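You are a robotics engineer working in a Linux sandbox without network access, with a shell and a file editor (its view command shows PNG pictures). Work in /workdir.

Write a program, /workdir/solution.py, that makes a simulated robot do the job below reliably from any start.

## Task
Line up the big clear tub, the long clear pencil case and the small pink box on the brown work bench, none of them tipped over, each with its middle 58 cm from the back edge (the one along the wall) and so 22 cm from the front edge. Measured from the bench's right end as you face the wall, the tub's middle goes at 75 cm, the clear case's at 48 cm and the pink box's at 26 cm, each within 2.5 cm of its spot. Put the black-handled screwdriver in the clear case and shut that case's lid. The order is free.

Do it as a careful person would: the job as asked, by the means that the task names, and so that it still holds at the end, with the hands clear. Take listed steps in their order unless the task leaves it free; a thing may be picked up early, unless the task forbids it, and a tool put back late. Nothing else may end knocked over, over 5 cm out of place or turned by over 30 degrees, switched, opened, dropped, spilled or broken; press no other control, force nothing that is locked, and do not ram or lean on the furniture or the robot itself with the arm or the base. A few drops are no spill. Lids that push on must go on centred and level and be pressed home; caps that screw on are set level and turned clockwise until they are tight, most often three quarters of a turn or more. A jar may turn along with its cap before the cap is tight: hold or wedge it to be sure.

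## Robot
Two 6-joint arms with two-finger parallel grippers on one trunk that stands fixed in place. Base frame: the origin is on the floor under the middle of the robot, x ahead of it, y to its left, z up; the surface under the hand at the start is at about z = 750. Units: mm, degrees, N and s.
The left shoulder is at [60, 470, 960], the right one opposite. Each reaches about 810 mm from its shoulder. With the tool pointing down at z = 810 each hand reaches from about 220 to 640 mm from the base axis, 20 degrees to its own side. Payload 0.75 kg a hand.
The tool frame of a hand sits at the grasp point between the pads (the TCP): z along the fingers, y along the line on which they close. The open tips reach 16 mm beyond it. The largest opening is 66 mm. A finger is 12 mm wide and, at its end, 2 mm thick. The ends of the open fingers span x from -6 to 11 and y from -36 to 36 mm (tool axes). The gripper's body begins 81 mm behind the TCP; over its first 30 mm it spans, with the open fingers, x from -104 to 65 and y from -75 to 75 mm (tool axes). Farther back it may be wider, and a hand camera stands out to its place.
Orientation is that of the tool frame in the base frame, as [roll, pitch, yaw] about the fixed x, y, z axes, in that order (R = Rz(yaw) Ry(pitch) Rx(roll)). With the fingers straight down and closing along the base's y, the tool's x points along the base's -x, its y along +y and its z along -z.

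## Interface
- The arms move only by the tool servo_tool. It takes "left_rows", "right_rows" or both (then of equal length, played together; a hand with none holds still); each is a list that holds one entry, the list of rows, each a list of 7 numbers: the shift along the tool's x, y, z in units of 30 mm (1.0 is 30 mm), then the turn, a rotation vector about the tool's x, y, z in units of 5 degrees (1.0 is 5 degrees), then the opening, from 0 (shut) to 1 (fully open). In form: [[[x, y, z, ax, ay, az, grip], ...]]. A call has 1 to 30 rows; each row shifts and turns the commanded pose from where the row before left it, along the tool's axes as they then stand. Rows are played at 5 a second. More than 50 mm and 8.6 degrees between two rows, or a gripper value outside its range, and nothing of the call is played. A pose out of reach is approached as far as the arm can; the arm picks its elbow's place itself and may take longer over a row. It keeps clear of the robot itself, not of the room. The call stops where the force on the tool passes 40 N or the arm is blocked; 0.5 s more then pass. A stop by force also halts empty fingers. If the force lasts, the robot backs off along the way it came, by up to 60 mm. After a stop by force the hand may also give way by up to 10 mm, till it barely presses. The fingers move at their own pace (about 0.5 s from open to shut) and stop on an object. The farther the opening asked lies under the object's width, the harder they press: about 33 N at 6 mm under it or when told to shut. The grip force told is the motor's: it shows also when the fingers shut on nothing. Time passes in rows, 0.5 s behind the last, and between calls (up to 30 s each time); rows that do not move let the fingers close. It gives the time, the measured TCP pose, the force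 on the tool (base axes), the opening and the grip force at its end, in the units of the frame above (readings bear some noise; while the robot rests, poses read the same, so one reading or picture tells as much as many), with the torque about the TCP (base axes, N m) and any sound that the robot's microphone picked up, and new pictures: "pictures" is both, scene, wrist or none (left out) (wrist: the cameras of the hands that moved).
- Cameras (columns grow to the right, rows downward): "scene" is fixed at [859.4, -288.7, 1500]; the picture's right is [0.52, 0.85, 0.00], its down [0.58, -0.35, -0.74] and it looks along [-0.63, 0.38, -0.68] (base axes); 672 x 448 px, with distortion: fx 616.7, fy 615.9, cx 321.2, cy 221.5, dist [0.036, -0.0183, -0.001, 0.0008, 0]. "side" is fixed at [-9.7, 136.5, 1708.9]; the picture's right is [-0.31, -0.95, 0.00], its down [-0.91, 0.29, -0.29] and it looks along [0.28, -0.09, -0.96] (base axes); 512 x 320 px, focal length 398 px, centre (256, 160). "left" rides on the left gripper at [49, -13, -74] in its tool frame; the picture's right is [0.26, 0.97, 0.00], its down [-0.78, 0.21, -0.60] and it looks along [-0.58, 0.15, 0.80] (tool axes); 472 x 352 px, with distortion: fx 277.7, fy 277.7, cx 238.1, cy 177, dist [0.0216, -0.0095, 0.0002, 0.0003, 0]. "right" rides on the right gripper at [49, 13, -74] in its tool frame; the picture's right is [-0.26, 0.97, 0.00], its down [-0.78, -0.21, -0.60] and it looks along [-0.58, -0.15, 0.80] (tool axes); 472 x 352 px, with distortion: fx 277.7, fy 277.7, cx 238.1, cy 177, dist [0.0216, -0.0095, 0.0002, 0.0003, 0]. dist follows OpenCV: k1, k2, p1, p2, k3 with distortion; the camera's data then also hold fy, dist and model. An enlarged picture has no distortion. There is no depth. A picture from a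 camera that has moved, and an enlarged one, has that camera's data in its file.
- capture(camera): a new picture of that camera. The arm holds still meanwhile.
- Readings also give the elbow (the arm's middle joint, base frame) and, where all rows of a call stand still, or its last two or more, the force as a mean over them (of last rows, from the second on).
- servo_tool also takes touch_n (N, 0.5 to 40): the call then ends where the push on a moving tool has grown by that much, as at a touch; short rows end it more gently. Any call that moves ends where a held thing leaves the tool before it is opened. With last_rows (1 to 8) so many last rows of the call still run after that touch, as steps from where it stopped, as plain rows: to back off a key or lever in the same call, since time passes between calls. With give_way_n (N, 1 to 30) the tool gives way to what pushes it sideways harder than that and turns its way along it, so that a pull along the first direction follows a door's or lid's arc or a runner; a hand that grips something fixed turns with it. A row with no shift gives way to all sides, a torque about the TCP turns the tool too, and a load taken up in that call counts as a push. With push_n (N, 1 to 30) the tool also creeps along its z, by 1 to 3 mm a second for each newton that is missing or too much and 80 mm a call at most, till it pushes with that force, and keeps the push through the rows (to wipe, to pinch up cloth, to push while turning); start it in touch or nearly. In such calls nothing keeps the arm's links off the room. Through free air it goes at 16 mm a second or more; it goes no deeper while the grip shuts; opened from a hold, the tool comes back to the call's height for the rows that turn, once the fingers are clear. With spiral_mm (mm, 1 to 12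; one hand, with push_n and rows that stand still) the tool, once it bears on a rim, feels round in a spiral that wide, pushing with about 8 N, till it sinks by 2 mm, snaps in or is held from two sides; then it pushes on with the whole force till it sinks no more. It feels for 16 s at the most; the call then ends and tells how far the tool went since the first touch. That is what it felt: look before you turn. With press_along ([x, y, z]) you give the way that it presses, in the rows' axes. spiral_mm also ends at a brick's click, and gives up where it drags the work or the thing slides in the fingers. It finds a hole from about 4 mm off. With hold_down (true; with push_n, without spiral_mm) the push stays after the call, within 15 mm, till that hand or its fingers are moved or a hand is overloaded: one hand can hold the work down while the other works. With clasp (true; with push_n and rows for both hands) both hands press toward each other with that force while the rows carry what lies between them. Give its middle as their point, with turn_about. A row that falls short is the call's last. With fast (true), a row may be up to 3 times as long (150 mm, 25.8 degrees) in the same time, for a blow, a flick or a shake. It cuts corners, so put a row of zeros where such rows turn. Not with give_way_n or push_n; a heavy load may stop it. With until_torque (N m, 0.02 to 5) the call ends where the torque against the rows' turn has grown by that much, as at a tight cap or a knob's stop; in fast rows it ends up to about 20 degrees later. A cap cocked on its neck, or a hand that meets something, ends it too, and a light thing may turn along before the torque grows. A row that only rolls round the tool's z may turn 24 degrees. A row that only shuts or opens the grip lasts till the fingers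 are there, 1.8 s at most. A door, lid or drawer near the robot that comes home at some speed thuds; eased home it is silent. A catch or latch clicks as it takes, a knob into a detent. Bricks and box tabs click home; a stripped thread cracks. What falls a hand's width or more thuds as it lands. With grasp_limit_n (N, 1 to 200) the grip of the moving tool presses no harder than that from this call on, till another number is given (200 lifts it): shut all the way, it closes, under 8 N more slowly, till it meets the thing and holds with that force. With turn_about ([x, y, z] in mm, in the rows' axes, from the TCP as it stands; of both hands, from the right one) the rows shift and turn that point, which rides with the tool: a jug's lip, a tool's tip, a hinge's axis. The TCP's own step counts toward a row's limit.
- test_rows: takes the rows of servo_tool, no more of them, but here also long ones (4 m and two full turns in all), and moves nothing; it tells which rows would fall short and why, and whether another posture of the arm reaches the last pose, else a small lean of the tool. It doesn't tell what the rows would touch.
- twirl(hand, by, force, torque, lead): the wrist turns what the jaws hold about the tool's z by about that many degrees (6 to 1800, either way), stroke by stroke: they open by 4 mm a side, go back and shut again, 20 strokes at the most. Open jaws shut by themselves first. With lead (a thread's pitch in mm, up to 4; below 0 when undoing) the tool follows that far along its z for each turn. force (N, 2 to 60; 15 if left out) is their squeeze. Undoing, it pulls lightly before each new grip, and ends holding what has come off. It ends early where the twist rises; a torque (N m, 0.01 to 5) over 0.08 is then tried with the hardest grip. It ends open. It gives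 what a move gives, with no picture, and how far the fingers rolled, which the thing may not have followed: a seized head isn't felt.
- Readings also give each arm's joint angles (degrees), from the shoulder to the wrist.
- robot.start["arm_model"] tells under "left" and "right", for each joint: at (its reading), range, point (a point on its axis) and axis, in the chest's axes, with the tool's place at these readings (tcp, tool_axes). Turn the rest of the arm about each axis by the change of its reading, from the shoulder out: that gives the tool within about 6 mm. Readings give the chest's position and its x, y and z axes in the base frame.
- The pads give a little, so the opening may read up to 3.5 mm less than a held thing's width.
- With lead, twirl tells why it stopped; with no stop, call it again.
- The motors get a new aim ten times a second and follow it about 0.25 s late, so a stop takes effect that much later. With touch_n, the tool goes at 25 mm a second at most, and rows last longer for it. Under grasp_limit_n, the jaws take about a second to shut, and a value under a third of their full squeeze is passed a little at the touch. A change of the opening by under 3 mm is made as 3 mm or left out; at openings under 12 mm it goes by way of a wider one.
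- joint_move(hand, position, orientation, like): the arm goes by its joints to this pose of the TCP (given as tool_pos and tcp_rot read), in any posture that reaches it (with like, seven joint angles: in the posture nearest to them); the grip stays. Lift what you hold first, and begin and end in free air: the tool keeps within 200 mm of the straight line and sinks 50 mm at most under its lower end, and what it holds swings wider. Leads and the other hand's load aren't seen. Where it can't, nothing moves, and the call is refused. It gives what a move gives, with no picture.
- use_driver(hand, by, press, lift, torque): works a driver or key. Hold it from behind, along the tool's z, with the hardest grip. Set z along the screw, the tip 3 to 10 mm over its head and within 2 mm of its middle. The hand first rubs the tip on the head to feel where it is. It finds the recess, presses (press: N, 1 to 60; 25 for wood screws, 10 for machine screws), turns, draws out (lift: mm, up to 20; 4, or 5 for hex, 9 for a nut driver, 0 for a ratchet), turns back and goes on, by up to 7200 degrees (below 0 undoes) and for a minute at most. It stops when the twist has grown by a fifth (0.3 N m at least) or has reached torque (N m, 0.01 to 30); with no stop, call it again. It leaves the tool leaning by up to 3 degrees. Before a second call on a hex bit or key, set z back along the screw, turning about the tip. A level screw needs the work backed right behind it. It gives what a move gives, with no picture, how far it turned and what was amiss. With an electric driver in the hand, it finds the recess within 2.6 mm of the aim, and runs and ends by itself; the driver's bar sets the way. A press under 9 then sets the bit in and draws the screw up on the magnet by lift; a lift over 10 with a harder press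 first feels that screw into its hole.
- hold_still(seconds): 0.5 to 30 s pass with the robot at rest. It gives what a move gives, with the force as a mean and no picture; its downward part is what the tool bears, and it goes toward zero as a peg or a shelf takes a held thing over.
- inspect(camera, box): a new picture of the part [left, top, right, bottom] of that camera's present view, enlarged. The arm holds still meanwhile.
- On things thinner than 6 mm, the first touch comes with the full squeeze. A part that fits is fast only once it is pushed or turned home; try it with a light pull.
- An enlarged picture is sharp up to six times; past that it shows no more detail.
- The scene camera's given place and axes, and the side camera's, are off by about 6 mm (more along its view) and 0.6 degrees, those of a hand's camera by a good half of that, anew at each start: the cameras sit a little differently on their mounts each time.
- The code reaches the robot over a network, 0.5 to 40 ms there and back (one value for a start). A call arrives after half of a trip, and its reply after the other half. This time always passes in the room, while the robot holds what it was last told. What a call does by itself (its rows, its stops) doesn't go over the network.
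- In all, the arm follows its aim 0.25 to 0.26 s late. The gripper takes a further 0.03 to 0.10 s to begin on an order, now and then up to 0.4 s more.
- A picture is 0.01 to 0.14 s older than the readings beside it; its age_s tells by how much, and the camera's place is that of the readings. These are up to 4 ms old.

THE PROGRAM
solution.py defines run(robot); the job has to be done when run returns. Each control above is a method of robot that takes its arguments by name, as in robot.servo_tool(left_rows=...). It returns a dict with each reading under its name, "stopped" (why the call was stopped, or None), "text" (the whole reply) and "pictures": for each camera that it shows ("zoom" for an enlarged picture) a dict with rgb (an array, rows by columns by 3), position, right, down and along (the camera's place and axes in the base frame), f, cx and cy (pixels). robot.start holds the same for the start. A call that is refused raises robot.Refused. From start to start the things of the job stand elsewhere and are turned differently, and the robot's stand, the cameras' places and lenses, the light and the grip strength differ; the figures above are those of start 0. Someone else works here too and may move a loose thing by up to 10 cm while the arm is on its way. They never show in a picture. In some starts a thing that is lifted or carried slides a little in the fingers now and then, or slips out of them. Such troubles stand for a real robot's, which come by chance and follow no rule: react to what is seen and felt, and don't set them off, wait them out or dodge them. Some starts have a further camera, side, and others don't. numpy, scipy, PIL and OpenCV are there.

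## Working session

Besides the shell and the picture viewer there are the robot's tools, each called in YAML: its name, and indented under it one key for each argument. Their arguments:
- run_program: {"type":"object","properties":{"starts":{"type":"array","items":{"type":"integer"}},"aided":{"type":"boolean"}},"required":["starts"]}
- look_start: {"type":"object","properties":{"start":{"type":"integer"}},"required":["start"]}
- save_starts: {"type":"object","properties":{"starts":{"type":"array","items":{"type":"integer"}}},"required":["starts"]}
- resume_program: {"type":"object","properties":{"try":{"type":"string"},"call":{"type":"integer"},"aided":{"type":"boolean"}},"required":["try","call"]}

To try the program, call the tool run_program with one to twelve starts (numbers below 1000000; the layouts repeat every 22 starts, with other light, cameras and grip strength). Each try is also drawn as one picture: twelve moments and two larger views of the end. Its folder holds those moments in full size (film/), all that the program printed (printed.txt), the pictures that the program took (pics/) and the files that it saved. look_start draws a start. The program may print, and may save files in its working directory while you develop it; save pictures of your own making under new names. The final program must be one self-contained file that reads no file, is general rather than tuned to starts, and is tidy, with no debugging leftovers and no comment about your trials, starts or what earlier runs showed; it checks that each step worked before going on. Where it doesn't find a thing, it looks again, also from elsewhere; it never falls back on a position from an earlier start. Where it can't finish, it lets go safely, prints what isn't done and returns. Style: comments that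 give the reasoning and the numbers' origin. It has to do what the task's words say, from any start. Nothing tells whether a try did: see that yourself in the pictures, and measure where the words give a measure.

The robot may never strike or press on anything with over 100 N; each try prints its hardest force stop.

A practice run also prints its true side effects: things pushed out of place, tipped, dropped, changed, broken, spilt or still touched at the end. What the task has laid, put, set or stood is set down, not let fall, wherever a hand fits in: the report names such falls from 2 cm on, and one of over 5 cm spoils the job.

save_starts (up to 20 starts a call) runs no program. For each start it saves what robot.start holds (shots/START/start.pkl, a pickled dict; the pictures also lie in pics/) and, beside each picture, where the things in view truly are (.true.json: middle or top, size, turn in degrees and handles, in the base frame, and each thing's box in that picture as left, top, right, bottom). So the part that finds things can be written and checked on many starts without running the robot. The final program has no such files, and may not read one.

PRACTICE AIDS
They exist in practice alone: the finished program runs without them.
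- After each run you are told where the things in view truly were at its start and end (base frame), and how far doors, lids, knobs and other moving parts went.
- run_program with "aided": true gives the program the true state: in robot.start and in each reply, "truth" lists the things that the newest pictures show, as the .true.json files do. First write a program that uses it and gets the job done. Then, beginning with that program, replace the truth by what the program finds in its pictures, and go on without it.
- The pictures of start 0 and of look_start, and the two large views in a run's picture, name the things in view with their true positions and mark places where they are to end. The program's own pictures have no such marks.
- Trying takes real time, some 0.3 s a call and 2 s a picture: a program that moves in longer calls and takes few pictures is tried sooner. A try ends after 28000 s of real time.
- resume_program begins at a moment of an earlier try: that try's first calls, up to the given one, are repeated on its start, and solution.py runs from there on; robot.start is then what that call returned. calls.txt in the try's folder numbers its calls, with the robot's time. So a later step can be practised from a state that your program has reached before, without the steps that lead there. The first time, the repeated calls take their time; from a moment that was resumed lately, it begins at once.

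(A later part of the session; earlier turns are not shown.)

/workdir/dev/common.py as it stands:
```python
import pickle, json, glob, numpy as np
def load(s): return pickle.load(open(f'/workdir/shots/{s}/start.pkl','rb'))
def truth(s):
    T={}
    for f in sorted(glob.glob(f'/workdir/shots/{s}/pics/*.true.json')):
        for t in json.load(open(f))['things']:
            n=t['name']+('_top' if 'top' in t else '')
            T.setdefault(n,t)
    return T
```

```bash
cd /workdir; python3 - <<'E'
import sys; sys.path.insert(0,'/workdir/dev')
from common import *
import cv2
for cam in ['scene','side','left','right']:
    for part in range(2):
        ims=[]
        for s in range(part*12,part*12+12):
            p=load(s)['pictures'][cam]
            im=p['rgb'][:,:,::-1].copy()
            cv2.putText(im,str(s),(5,20),0,0.7,(0,255,255),2)
            im=cv2.resize(im,(600,400) if cam=='scene' else (512,int(512*im.shape[0]/im.shape[1])))
            ims.append(im)
        g=np.vstack([np.hstack(ims[i*3:i*3+3]) for i in range(4)])
        cv2.imwrite(f'dev/m_{cam}{part}.jpg',g)
for s in range(40):
    d=load(s); p=d['pictures']['scene'];q=d['pictures']['side']
    print(s,p['position'],p['along'],p['f'],q['position'],q['along'],q['f'],d['left_tool_pos'],d['right_tool_pos'])
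E
```

```text
0 [ 859.4 -288.7 1500. ] [-0.6278  0.3835 -0.6773] 616.7 [  -9.7  136.5 1708.9] [ 0.2803 -0.0907 -0.9556] 397.6 [359.1, 214.8, 1039.4] [332.4, -122.1, 1020.2]
1 [ 922.2  464.  1470.3] [-0.6118 -0.4057 -0.6791] 523.8 [ 308.2  228.7 1785.9] [ 0.0618 -0.1189 -0.991 ] 337.1 [267.6, 110.8, 1063.0] [367.7, -199.5, 1011.9]
2 [ -74.2 -366.9 1505.5] [ 0.4114  0.4521 -0.7914] 582.9 [ 531.   172.5 1685.9] [-0.2385 -0.2214 -0.9456] 324.8 [271.5, 102.1, 1063.8] [372.0, -190.6, 963.4]
3 [ 859.7  384.9 1438.4] [-0.6205 -0.3734 -0.6896] 534.0 [ 534.3 -131.5 1694.7] [-0.1979  0.2438 -0.9494] 380.9 [400.4, 216.9, 1016.6] [338.2, -104.9, 1028.7]
4 [ 538.1  914.5 1595.7] [-0.1904 -0.7599 -0.6215] 616.7 [ 438.7  180.  1733.2] [-0.1202 -0.2058 -0.9712] 333.3 [282.0, 68.7, 1047.1] [402.0, -309.2, 986.7]
5 [ 836.5 -328.5 1464.8] [-0.6212  0.3798 -0.6855] 614.2 [ 548.2 -235.2 2029.3] [-0.1661  0.2337 -0.958 ] 439.6 [273.0, 97.7, 1064.1] [376.6, -181.0, 978.3]
6 [ 464.4  676.4 1451.3] [-0.1869 -0.7262 -0.6615] 539.4 [ 604.6  -21.4 1808.1] [-0.2466 -0.0183 -0.9689] 359.5 [346.2, 77.0, 1028.4] [353.6, -223.4, 1033.0]
7 [ 838.8 -249.4 1583.1] [-0.5438  0.3824 -0.747 ] 585.3 [ 311.   351.3 1735.5] [ 0.0181 -0.2697 -0.9628] 327.3 [348.9, 230.4, 998.8] [393.4, -141.2, 963.0]
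8 [  490.9 -1296.9  1729.5] [-0.0321  0.8377 -0.5452] 616.7 [ 457.6 -237.8 1692.7] [-0.0522  0.2981 -0.9531] 329.2 [320.4, 152.2, 1024.5] [316.9, -158.9, 1054.9]
9 [ 807.3 -476.1 1515.7] [-0.509   0.4984 -0.7018] 533.1 [ 389.5 -229.4 2125.7] [-0.036   0.1438 -0.989 ] 434.8 [344.8, 79.5, 972.9] [358.1, -216.9, 1034.9]
10 [ 789.3 -271.9 1472.8] [-0.53    0.4299 -0.7309] 566.0 [ 128.6  295.5 1660.6] [ 0.2642 -0.2229 -0.9384] 439.6 [382.0, 170.1, 978.3] [391.6, -145.2, 975.0]
11 [ 844.9  521.5 1379.1] [-0.6183 -0.5145 -0.5941] 566.3 [  45.6   79.7 1728.5] [ 0.2542 -0.0327 -0.9666] 386.7 [348.9, 61.6, 1024.7] [345.6, -235.7, 1029.4]
12 [ 688.9 1046.9 2154.4] [-0.198  -0.5842 -0.7871] 616.7 [ 449.9  193.4 1776.8] [-0.1191 -0.1008 -0.9877] 303.8 [331.1, 127.2, 1026.3] [432.3, -232.6, 982.1]
13 [ 753.6  233.8 1615.9] [-0.4921 -0.2344 -0.8384] 463.5 [ -52.6  282.1 2038.6] [ 0.2533 -0.165  -0.9532] 439.6 [334.8, 115.3, 1013.7] [324.7, -140.5, 1015.0]
14 [ 659.7  549.  1518.8] [-0.3717 -0.5224 -0.7674] 496.2 [ 598.2   38.1 2103.2] [-0.1861 -0.0171 -0.9824] 439.6 [337.7, 106.9, 1038.9] [365.8, -202.5, 1006.3]
15 [ 859.4 -527.4 1350.1] [-0.5885  0.5926 -0.5501] 587.1 [ 527.1  -97.1 1751.9] [-0.2789  0.2005 -0.9391] 345.3 [376.3, 182.5, 1006.9] [388.8, -153.2, 976.4]
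16 [ 358.1  694.6 1448.9] [ 0.0092 -0.7208 -0.693 ] 471.1 [ 560.4  165.7 2082.7] [-0.1393 -0.074  -0.9875] 439.6 [314.0, 163.3, 1047.5] [346.0, -73.7, 969.6]
17 [ 812.3 -364.3 1503.4] [-0.5296  0.457  -0.7146] 607.9 [ 160.5  153.9 1740.4] [ 0.1559 -0.085  -0.9841] 439.0 [411.3, 193.1, 956.7] [376.5, -181.9, 984.9]
18 [ 869.6  444.8 1445.5] [-0.6092 -0.4573 -0.6479] 593.0 [ 523.5   -7.  1796. ] [-0.191  -0.0258 -0.9813] 361.7 [349.5, 55.9, 996.8] [452.6, -344.8, 1009.5]
19 [ 603.2  557.2 1496.1] [-0.3389 -0.5595 -0.7563] 464.7 [ 398.2 -128.8 2073.5] [-0.0147  0.1164 -0.9931] 439.6 [324.5, 141.1, 1009.3] [322.4, -146.4, 1025.8]
20 [ 746.4 -525.3 1371.7] [-0.5147  0.5985 -0.6139] 614.5 [ 236.4  173.1 2076.4] [ 0.0897 -0.1596 -0.9831] 439.6 [325.7, 139.4, 1011.8] [376.5, -181.2, 1010.6]
21 [ 889.1 -100.6 1627.7] [-0.5705  0.0977 -0.8155] 555.8 [ 372.6  140.3 2133.1] [-0.0677 -0.0836 -0.9942] 439.6 [345.8, 75.5, 964.9] [399.6, -243.3, 1028.0]
22 [ 842.  -405.1 1439.5] [-0.5808  0.4779 -0.659 ] 593.3 [ 346.   117.4 1771.5] [-0.083  -0.0685 -0.9942] 276.8 [382.3, 169.3, 992.0] [341.6, -90.5, 979.8]
23 [ 782.3 -375.  1601.1] [-0.4369  0.4636 -0.7708] 486.0 [ 708.3  187.  2103.8] [-0.2541 -0.0901 -0.963 ] 439.6 [326.4, 135.4, 993.4] [329.9, -129.6, 1053.7]
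24 [ 801.3 -385.8 1444.1] [-0.5817  0.4572 -0.6727] 583.1 [ 143.7   97.  1700.1] [ 0.1594 -0.1045 -0.9817] 315.0 [403.3, 109.1, 955.9] [267.9, -110.7, 1065.0]
25 [ 833.1 -236.5 1493.2] [-0.624   0.3395 -0.7039] 590.5 [ 114.1  158.6 1716.1] [ 0.1614 -0.1004 -0.9818] 433.8 [326.0, 137.9, 1059.3] [401.5, -115.3, 963.8]
26 [ 847.1  433.4 1405. ] [-0.5991 -0.4956 -0.6289] 584.8 [ 363.2  137.5 1749.5] [-0.0859 -0.1157 -0.9896] 323.5 [346.8, 69.8, 997.7] [473.1, -338.8, 984.9]
27 [ 847.7 -425.7 1383.8] [-0.6293  0.4788 -0.6122] 579.0 [ 159.6   32.6 1698.3] [ 0.1999 -0.0967 -0.975 ] 275.8 [394.7, 137.4, 977.6] [382.2, -169.2, 991.7]
28 [ 918.8   69.9 1644.7] [-0.5689 -0.0953 -0.8168] 522.5 [ 309.7 -372.3 1788. ] [ 0.0038  0.3163 -0.9487] 298.3 [335.6, 113.7, 995.1] [350.8, -275.0, 965.9]
29 [ 863.8 -459.  1419.8] [-0.528   0.5472 -0.6494] 585.4 [ 566.5  196.1 1751.7] [-0.2349 -0.117  -0.965 ] 320.8 [381.1, 171.4, 982.3] [281.3, -70.3, 1062.1]
30 [ 525.   595.2 1541.6] [-0.161  -0.5718 -0.8044] 436.0 [ 659.9  -76.5 1698.3] [-0.2666  0.2406 -0.9333] 341.8 [320.2, 152.6, 1065.0] [392.5, -144.2, 961.2]
31 [ 774.3 -349.3 1612.2] [-0.4956  0.4022 -0.7698] 576.2 [ -58.   180.6 2053.4] [ 0.2604 -0.1181 -0.9583] 439.6 [390.2, 149.9, 975.7] [361.8, -210.8, 1019.3]
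32 [ 352.  -526.4 1416.1] [-0.017   0.7276 -0.6858] 459.8 [ 266.9  282.4 1691.5] [ 0.1335 -0.2754 -0.952 ] 347.0 [352.7, 224.4, 957.9] [277.8, -82.5, 1063.9]
33 [ 800.2  500.7 1444.9] [-0.5631 -0.4896 -0.6657] 525.9 [  18.7  315.4 2052.8] [ 0.2429 -0.204  -0.9484] 439.6 [341.3, 95.1, 1033.6] [367.3, -253.1, 1004.1]
34 [ 640.4  474.3 1631.4] [-0.3253 -0.4086 -0.8528] 461.9 [ 858.3   43.5 2047.8] [-0.3878  0.0061 -0.9217] 439.6 [328.8, 133.1, 1040.2] [360.6, -210.7, 959.7]
35 [ 828.6  163.9 1585.9] [-0.5765 -0.1471 -0.8037] 475.8 [ 110.7   75.7 2114.1] [ 0.1069 -0.03   -0.9938] 439.6 [340.0, 100.1, 1000.5] [390.6, -252.8, 987.2]
36 [ 820.3  388.4 1546.7] [-0.5186 -0.3666 -0.7724] 472.9 [ -29.3  144.7 2041.1] [ 0.2996 -0.0802 -0.9507] 439.6 [332.1, 122.9, 1004.7] [427.3, -286.4, 986.4]
37 [ 854.4  145.8 1576.9] [-0.5785 -0.1214 -0.8066] 480.7 [ 438.4  116.9 2119.5] [-0.135  -0.0227 -0.9906] 414.8 [338.0, 105.7, 1031.2] [371.8, -190.4, 957.5]
38 [ 894.5 -329.4 1462.8] [-0.606   0.4269 -0.6712] 580.5 [ 456.5  147.3 1742.1] [-0.1812 -0.08   -0.9802] 260.9 [322.4, 147.0, 1048.2] [390.9, -147.5, 956.8]
39 [-304.7  712.5 1674.5] [ 0.5446 -0.5399 -0.6418] 616.7 [  33.6  149.7 2071.4] [ 0.2349 -0.0738 -0.9692] 439.6 [336.4, 111.2, 1051.3] [376.5, -182.2, 1006.6]
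```

View /workdir/dev/m_scene0.jpg

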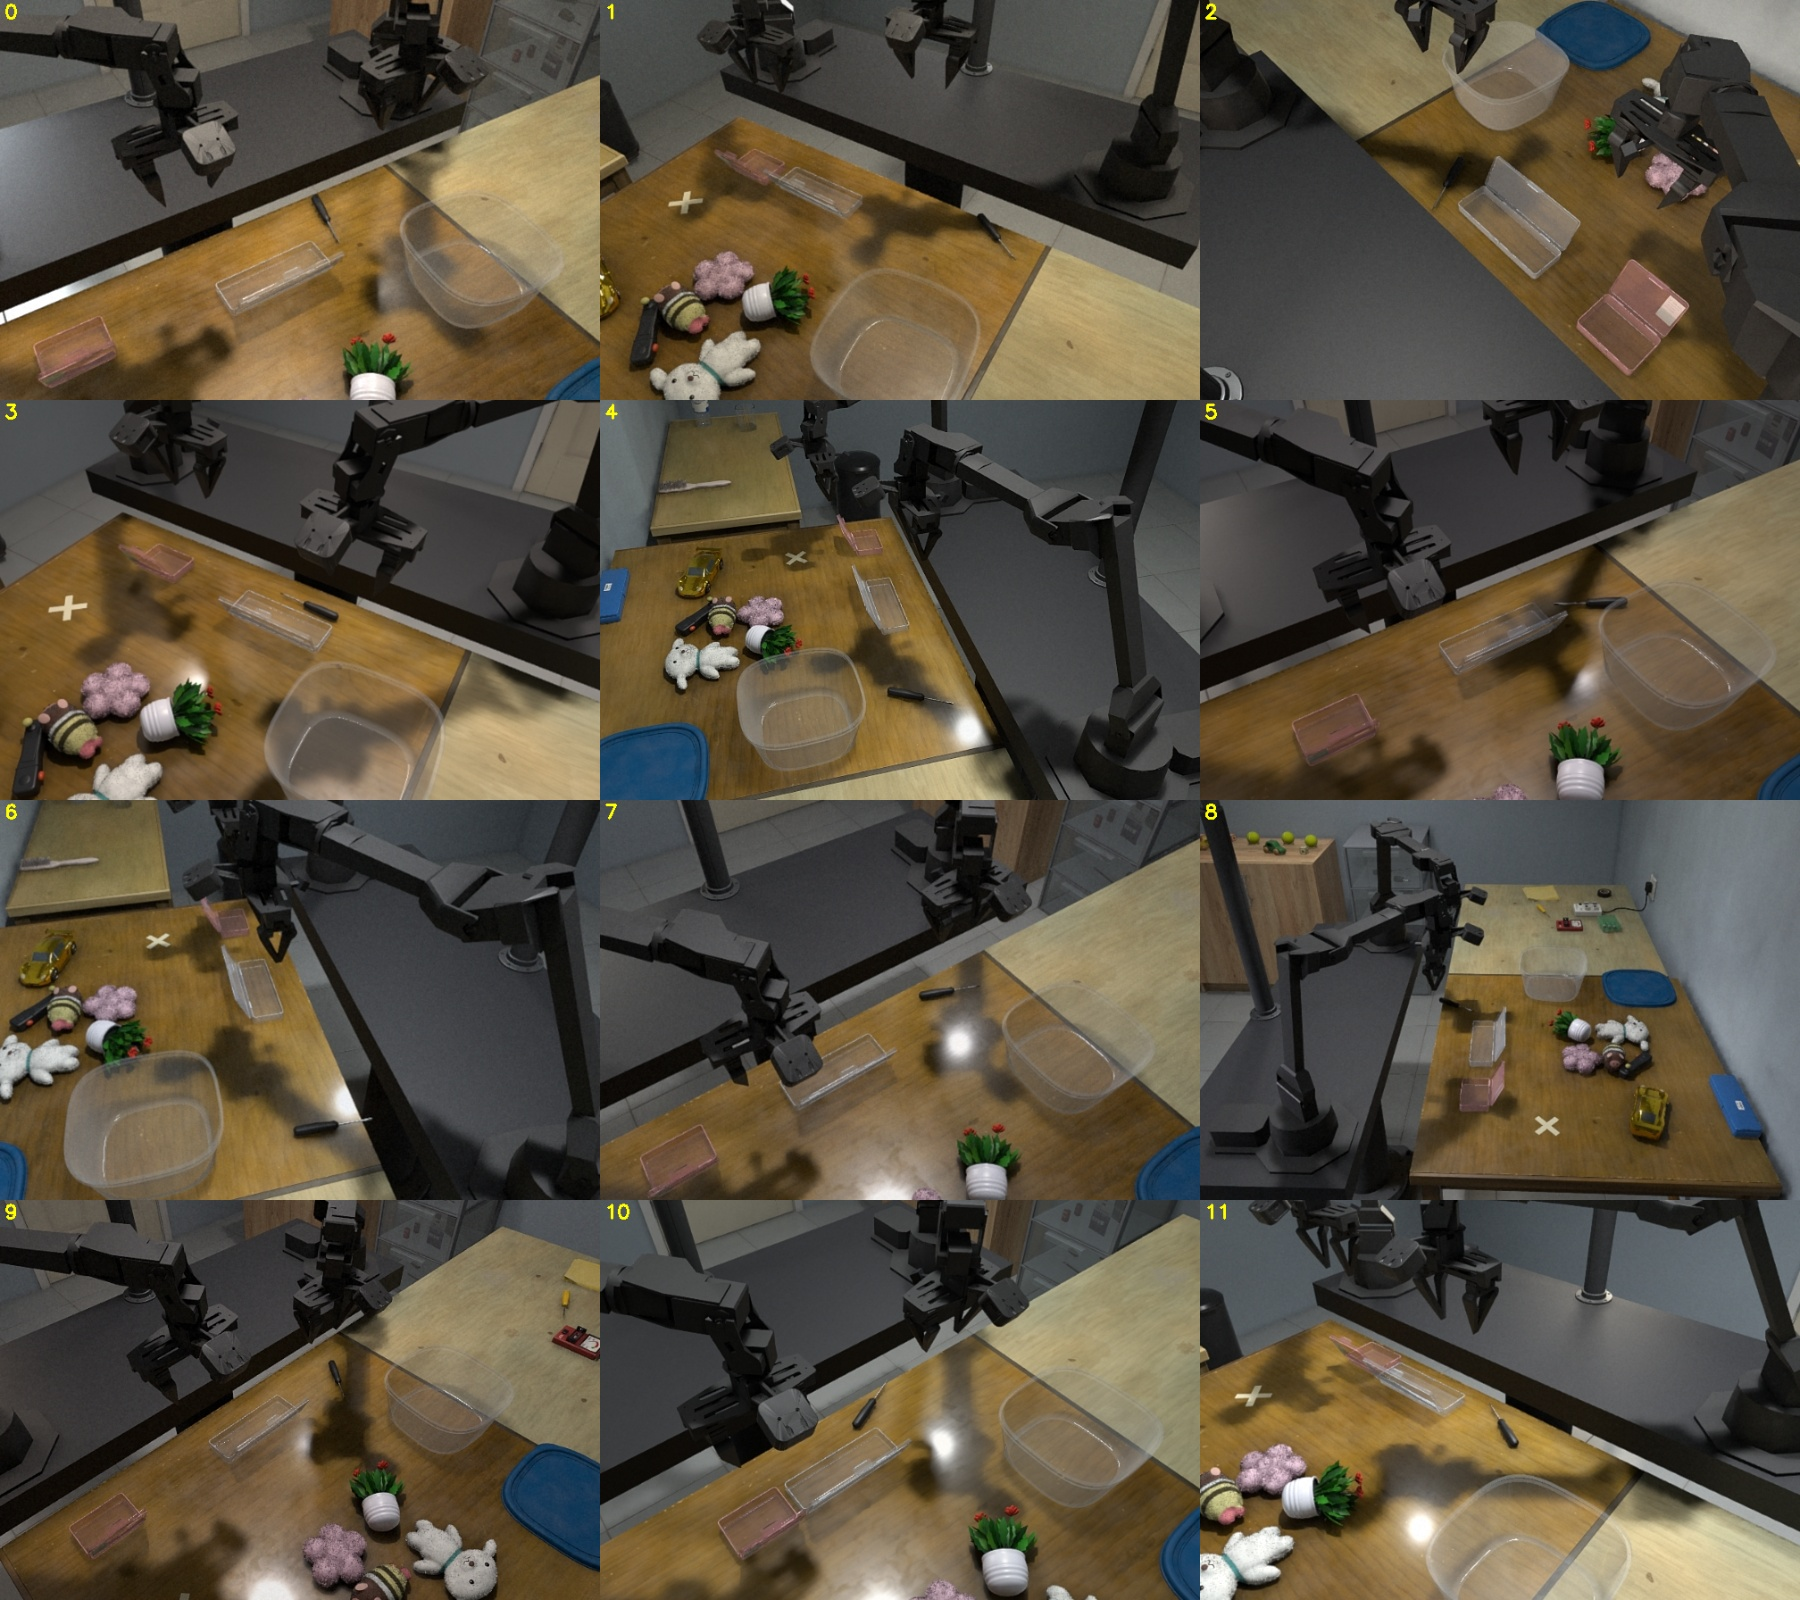

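View /workdir/dev/m_side0.jpg

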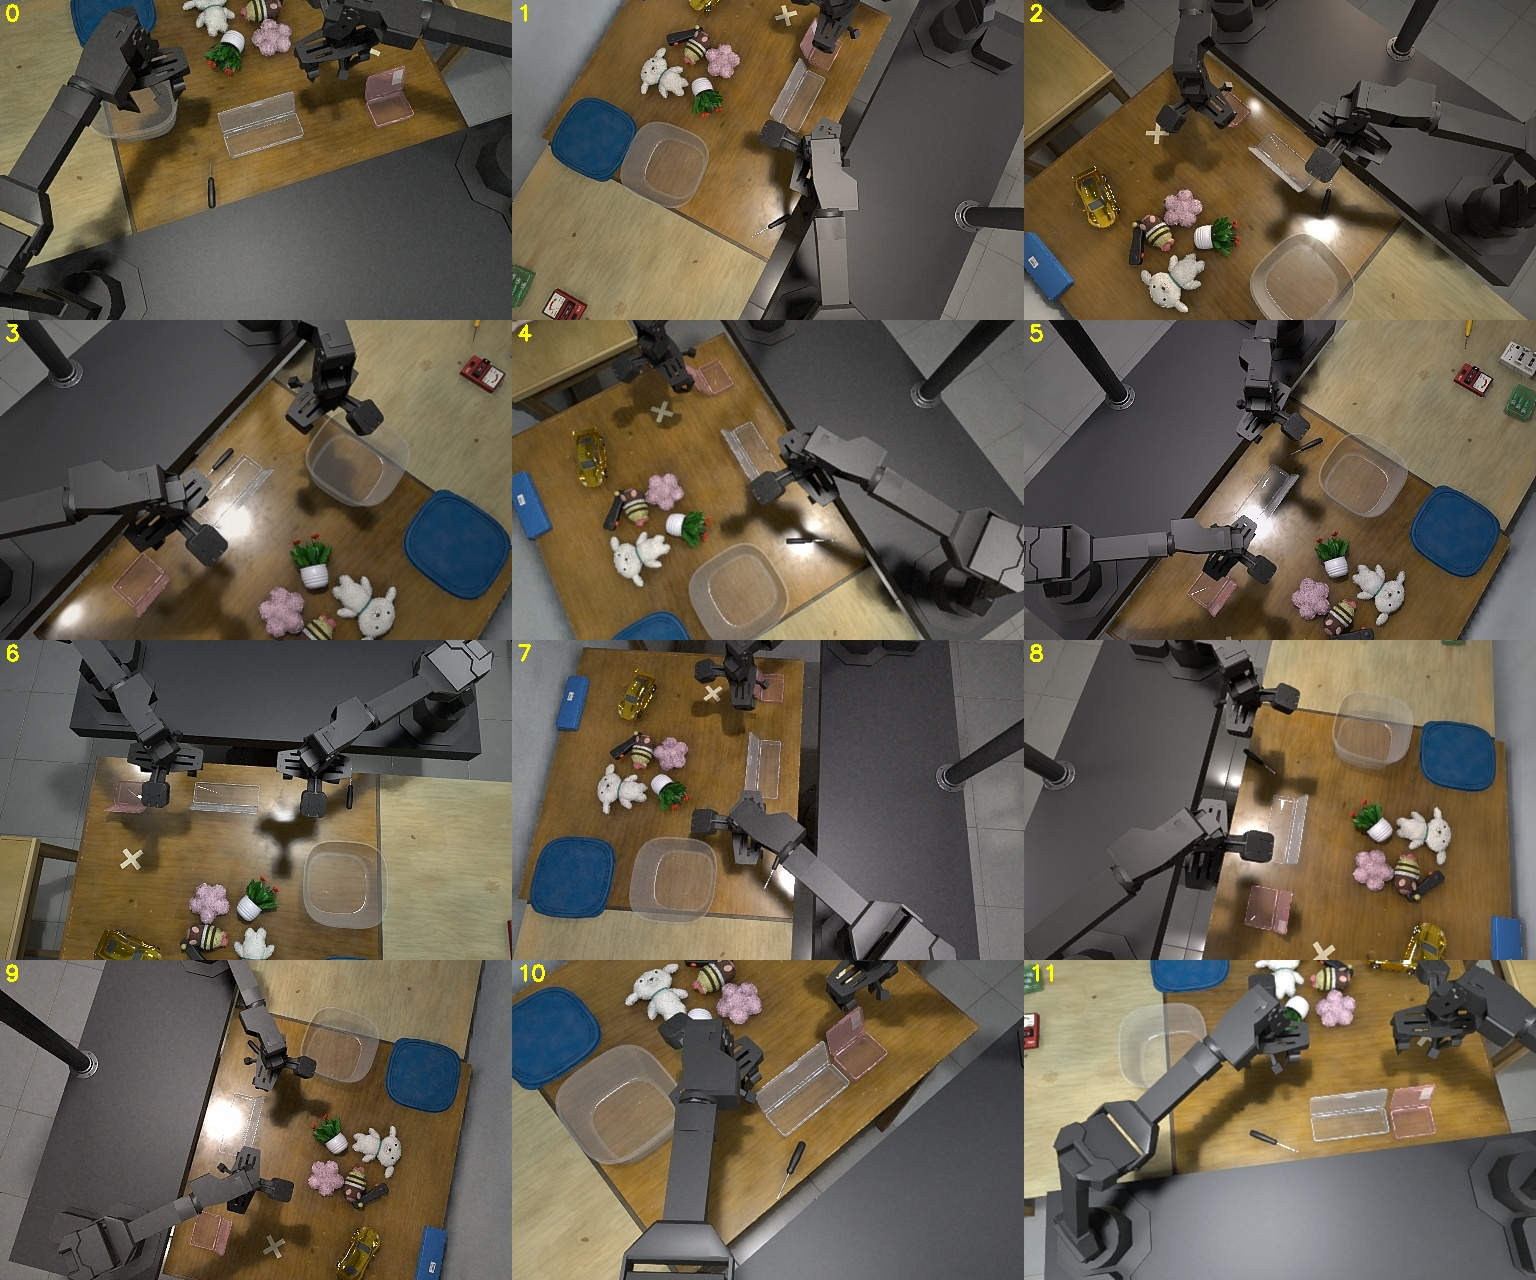

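View /workdir/dev/m_right0.jpg

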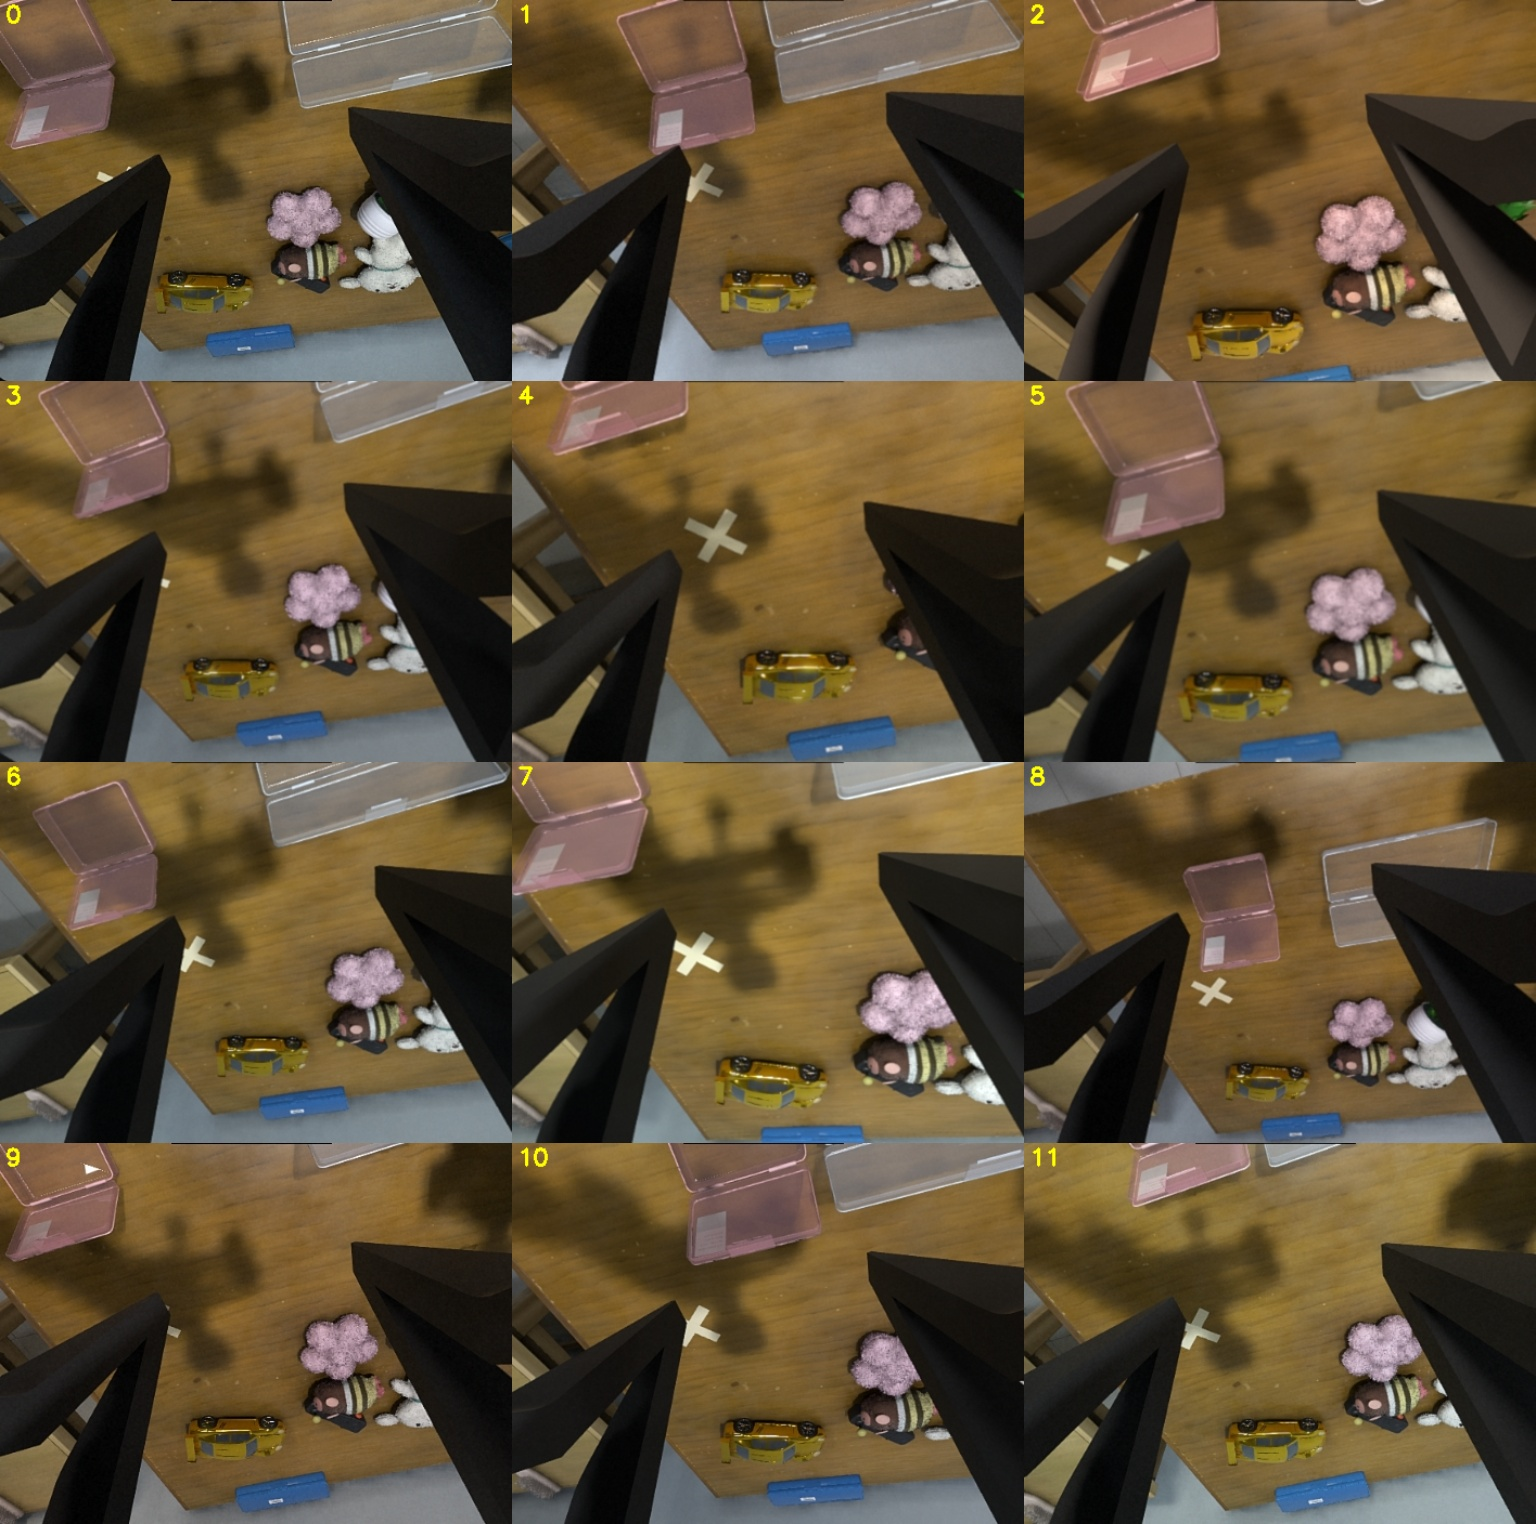

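look_start:
  start: 8

```text
t: 0.0
left_tool_pos: [320.4, 152.2, 1024.5]
left_tcp_rot: [179.5, -0.5, 179.9]
left_contact_force: [0.3, 0.7, -0.3]
left_torque: [0.05, -0.01, 0.0]
left_finger_gap: 66.0
left_grip_force: 0.2
left_joint angles: [50.7, 10.6, 0.0, 83.1, 0.0, 87.0, 50.6]
left_elbow: [131.8, 382.1, 1243.7]
right_tool_pos: [316.9, -158.9, 1054.9]
right_tcp_rot: [-179.6, -0.4, -179.9]
right_contact_force: [-0.1, 0.2, -0.1]
right_torque: [0.02, -0.06, 0.01]
right_finger_gap: 66.0
right_grip_force: 0.1
right_joint angles: [50.4, 9.0, 0.0, 79.5, 0.1, 92.1, 50.3]
right_elbow: [127.0, -387.9, 1246.8]
chest position: [-0.0, 0.1, 959.8]
chest axes: [[1.0, -0.0002, 0.0], [0.0002, 1.0, 0.0], [0.0, 0.0, 1.0]]
pictures: runs/003_start8/pics/000_scene.png, runs/003_start8/pics/000_right.png, runs/003_start8/pics/000_left.png, runs/003_start8/pics/000_side.png
```

View /workdir/runs/003_start8/pics/000_scene.png

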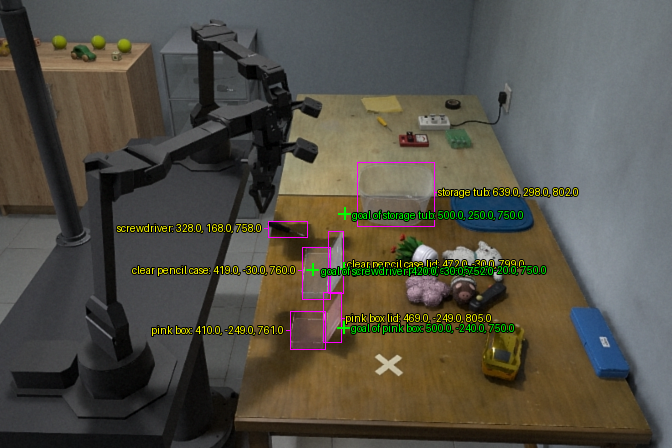

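```bash
cd /workdir; python3 - <<'E'
import sys; sys.path.insert(0,'/workdir/dev')
from common import *
allT={}
for s in range(22):
    T=truth(s); b=np.array(T['work bench_top']['top'])
    for n,t in T.items():
        c=np.array(t.get('centre',t.get('top')))-[b[0],b[1],0]
        allT.setdefault(n,[]).append((s,c,t))
for n,l in allT.items():
    C=np.array([c for _,c,_ in l])
    print(n,len(l),C.min(0),C.max(0),l[0][2].get('size'),l[0][2].get('yaw'),l[0][2].get('foot_top_z'),l[0][2].get('top_z'))
E
```

```text
clear pencil case 22 [-331. -284.  760.] [-248.  -96.  760.] [194.0, 65.0, 20.0] -90.0 [750.0, 770.0] None
work bench_top 22 [  0.   0. 750.] [  0.   0. 750.] [1300.0, 780.0] -90.0 None None
screwdriver 22 [-383.  -89.  758.] [-236.  134.  758.] [134.0, 19.0, 16.0] -14.0 [750.0, 766.0] None
clear pencil case_top 22 [-330. -284.  752.] [-248.  -96.  752.] [186.0, 56.0] -90.0 None None
clear pencil case lid 22 [-278. -284.  799.] [-196.  -96.  799.] None None None None
storage tub 22 [-77.  98. 802.] [-16. 206. 802.] [217.0, 217.0, 104.0] -96.0 [750.0, 854.0] None
pink box 22 [-333. -532.  761.] [-241. -356.  761.] [103.0, 73.0, 22.0] -90.0 [750.0, 772.0] None
pink box lid 22 [-275. -532.  805.] [-182. -356.  805.] None None None None
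plush flower 21 [  12. -259.  768.] [  12. -259.  768.] None None None 786.0
artificial plant 21 [   3. -126.  781.] [   3. -126.  781.] [114.0, 75.0, 114.0] -129.0 [727.0, 834.0] None
striped plush pig 19 [ 104. -261.  776.] [ 104. -261.  776.] None None None 803.0
drive stick 16 [ 132. -314.  787.] [ 132. -314.  787.] None None None None
remote control 8 [ 160. -281.  761.] [ 161. -281.  761.] [120.0, 32.0, 23.0] -136.0 [750.0, 773.0] None
radio car 8 [ 159. -457.  777.] [ 160. -457.  777.] [172.0, 78.0, 48.0] 72.0 [753.0, 801.0] None
front wheels 5 [ 176. -407.  765.] [ 176. -407.  765.] None None None None
rear wheels 5 [ 143. -506.  765.] [ 143. -506.  765.] None None None None
plush puppy 1 [ 160. -129.  768.] [ 160. -129.  768.] None None None 794.0
```

```bash
cd /workdir; cat > solution.py <<'E'
import numpy as np, pickle, os, sys, time
from scipy.spatial.transform import Rotation as Rot
def Rof(r): return Rot.from_euler('xyz',r,degrees=True).as_matrix()
def proj(p,X):
    d=np.array(X,float)-p['position']
    z=d@p['along']; return np.array([p['cx']+p['f']*(d@p['right'])/z,p['cy']+p['f']*(d@p['down'])/z])
def run(robot):
    print(os.getcwd(), os.path.exists('/workdir/dev/common.py'), sys.version, os.cpu_count())
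    print([a for a in dir(robot) if not a.startswith('_')])
    st=robot.start; T={}
    for t in st['truth']: 
        T.setdefault(t['name']+('_top' if 'top' in t else ''),t)
    print(list(T))
    log=[]
    def show(r,h): print(round(r['t'],2),r[h+'_tool_pos'],r[h+'_tcp_rot'],r[h+'_contact_force'],r[h+'_finger_gap'],r['stopped'])
    for i in range(3):
        r=robot.servo_tool(right_rows=[[[0,0,0,0,0,0,1]]]); show(r,'right')
    print(r['text']); print(r.keys())
    for i in range(3):
        r=robot.servo_tool(right_rows=[[[0,-1,0,0,0,0,1]]]); show(r,'right')
    for i in range(3):
        r=robot.servo_tool(right_rows=[[[0,0,1,0,0,0,1]]]); show(r,'right')
    for i in range(3):
        r=robot.servo_tool(right_rows=[[[0,0,-1,0,0,0,1]]]); show(r,'right')
    for i in range(5):
        r=robot.servo_tool(right_rows=[[[0,0.1,0,0,0,0,1]]]); show(r,'right')
    r=robot.hold_still(seconds=1); show(r,'right')
    r=robot.servo_tool(right_rows=[[[0,-1.5,0,0,0,0,1]]*7],left_rows=[[[0,1.5,0,0,0,0,1]]*7],pictures='both'); show(r,'right'); show(r,'left')
    print(r['text']); print(list(r['pictures']))
    log.append(r)
    for cam in ('scene','side'):
        r=robot.capture(camera=cam); log.append(r); p=r['pictures'][cam]
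        for n,w in (('clear pencil case',150),('pink box',110),('storage tub',190),('screwdriver',90)):
            c=np.array(T[n]['centre']); u=proj(p,c+[15,0,15]); s=w*p['f']/np.linalg.norm(c-p['position'])
            H,W=p['rgb'].shape[:2]
            box=[max(0,int(u[0]-s)),max(0,int(u[1]-s*.7)),min(W,int(u[0]+s)),min(H,int(u[1]+s*.7))]
            t0=time.time()
            try:
                r=robot.inspect(camera=cam,box=box); log.append(r)
                z=r['pictures']['zoom']; print(box,{k:(v if k!='rgb' else v.shape) for k,v in z.items()},r.get('t'),time.time()-t0)
            except robot.Refused as e: print('ref',e)
    print(r['text'])
    r=robot.test_rows(right_rows=[[[-10,15,5,0,0,0,1]]]); print(r)
    pickle.dump(log,open('log.pkl','wb'))
E
```

```text
(no output)
```

run_program:
  starts: [2]
  aided: true

```text
start 2: the program ran to its end; ended at 16 s after 30 calls; force stops 0; side effects: none; picture: runs/004_start2/film.png
truly, at the start (base frame, mm): clear pencil case middle [282.0, -27.0, 760.0], turned -90.0 degrees; work bench top [580.0, 110.0, 750.0], turned -90.0 degrees; screwdriver middle [273.0, 124.0, 758.0], turned -154.0 degrees; clear pencil case top [283.0, -27.0, 752.0], turned -90.0 degrees; clear pencil case lid middle [335.0, -27.0, 799.0], turned to 115.0 degrees (shut 0.0, open 115.0); storage tub middle [516.0, 231.0, 802.0], turned -6.0 degrees; pink box middle [275.0, -272.0, 761.0], turned -90.0 degrees; pink box lid middle [334.0, -272.0, 805.0], turned to 115.0 degrees (shut 0.0, open 115.0); plush flower middle [592.0, -149.0, 768.0]; artificial plant middle [583.0, -16.0, 781.0], turned -129.0 degrees; striped plush pig middle [684.0, -151.0, 776.0]; drive stick middle [712.0, -204.0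, 787.0], turned to -0.0 degrees (shut 0.0, open 25.0); remote control middle [740.0, -171.0, 761.0], turned -136.0 degrees; radio car middle [739.0, -347.0, 777.0], turned 72.0 degrees; front wheels middle [756.0, -297.0, 765.0], turned to 0.0 degrees (shut 0.0, open 360.0)
truly, at the end (base frame, mm): clear pencil case middle [282.0, -27.0, 760.0], turned -90.0 degrees; work bench top [580.0, 110.0, 750.0], turned -90.0 degrees; screwdriver middle [273.0, 124.0, 758.0], turned -154.0 degrees; clear pencil case top [283.0, -27.0, 752.0], turned -90.0 degrees; clear pencil case lid middle [335.0, -27.0, 799.0], turned to 115.0 degrees (shut 0.0, open 115.0); storage tub middle [516.0, 231.0, 802.0], turned -6.0 degrees; pink box middle [275.0, -272.0, 761.0], turned -90.0 degrees; pink box lid middle [334.0, -272.0, 805.0], turned to 115.0 degrees (shut 0.0, open 115.0)
truly, parts that move: clear pencil case lid turns from 0 (shut) to 115 (open) degrees: 115 at the start, 115 to 115 on the way, 115 at the end; pink box lid turns from 0 (shut) to 115 (open) degrees: 115 at the start, 115 to 115 on the way, 115 at the end; drive stick turns from 0 (shut) to 25 (open) degrees: -0 at the start, -0 to -0 on the way, -0 at the end; front wheels turns from 0 (shut) to 360 (open) degrees: 0 at the start, 0 to 0 on the way, 0 at the end; rear wheels turns from 0 (shut) to 360 (open) degrees: 0 at the start, 0 to 0 on the way, 0 at the end
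 1685.9]), 'right': array([-0.6803,  0.7329,  0.    ]), 'down': array([ 0.693 ,  0.6433, -0.3254]), 'along': array([-0.2385, -0.2214, -0.9456]), 'f': 2211.6, 'cx': 610.0, 'cy': 503.8, 'age_s': 0.097, 'rgb': (320, 512, 3)} None 0.39554572105407715
[203, 239, 342, 320] {'position': array([ 531. ,  172.5, 1685.9]), 'right': array([-0.6803,  0.7329,  0.    ]), 'down': array([ 0.693 ,  0.6433, -0.3254]), 'along': array([-0.2385, -0.2214, -0.9456]), 'f': 1196.5, 'cx': 195.2, 'cy': -269.4, 'age_s': 0.127, 'rgb': (320, 512, 3)} None 0.41150426864624023
[270, 172, 331, 215] {'position': array([ 531. ,  172.5, 1685.9]), 'right': array([-0.6803,  0.7329,  0.    ]), 'down': array([ 0.693 ,  0.6433, -0.3254]), 'along': array([-0.2385, -0.2214, -0.9456]), 'f': 2417.3, 'cx': -75.2, 'cy': -89.3, 'age_s': 0.09, 'rgb': (320, 512, 3)} None 0.3642454147338867
7.44 times; it has an f, cx and cy of its own
{'stopped': None, 'text': 'right hand would fall short: row 1 (row 1: joint 2 at its end (1 is at the shoulder); short by 121.0 mm and 0.0 degrees; no clear posture reaches the last pose from here)', 'right hand would fall short': 'row 1 (row 1: joint 2 at its end (1 is at the shoulder); short by 121.0 mm and 0.0 degrees; no clear posture reaches the last pose from here)', 'truth': [{'name': 'clear pencil case', 'centre': [282.0, -27.0, 760.0], 'size': [194.0, 65.0, 20.0], 'yaw': -90.0, 'tilt': 0, 'foot_top_z': [750.0, 770.0]}, {'name': 'work bench', 'top': [580.0, 110.0, 750.0], 'size': [1300.0, 780.0], 'yaw': -90.0}, {'name': 'screwdriver', 'centre': [273.0, 124.0, 758.0], 'size': [134.0, 19.0, 16.0], 'yaw': -154.0, 'tilt': 0, 'foot_top_z': [750.0, 766.0]}, {'name': 'clear pencil case', 'top': [283.0, -27.0, 752.0], 'size': [186.0, 56.0], 'yaw': -90.0}, {'name': 'clear pencil case lid', 'centre':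 [335.0, -27.0, 799.0], 'handles': [[345.0, -27.0, 830.0]], 'moves': 'turns', 'axis': [0.0, 1.0, 0.0], 'pivot': [315.0, -27.0, 770.0], 'now': 115.0, 'shut_open': [0.0, 115.0]}, {'name': 'storage tub', 'centre': [516.0, 231.0, 802.0], 'size': [217.0, 217.0, 104.0], 'yaw': -6.0, 'tilt': 0, 'foot_top_z': [750.0, 854.0]}, {'name': 'pink box', 'centre': [275.0, -272.0, 761.0], 'size': [103.0, 73.0, 22.0], 'yaw': -90.0, 'tilt': 0, 'foot_top_z': [750.0, 772.0]}, {'name': 'pink box lid', 'centre': [334.0, -272.0, 805.0], 'handles': [[345.0, -272.0, 839.0]], 'moves': 'turns', 'axis': [0.0, 1.0, 0.0], 'pivot': [312.0, -272.0, 772.0], 'now': 115.0, 'shut_open': [0.0, 115.0]}], 'pictures': {}}
```

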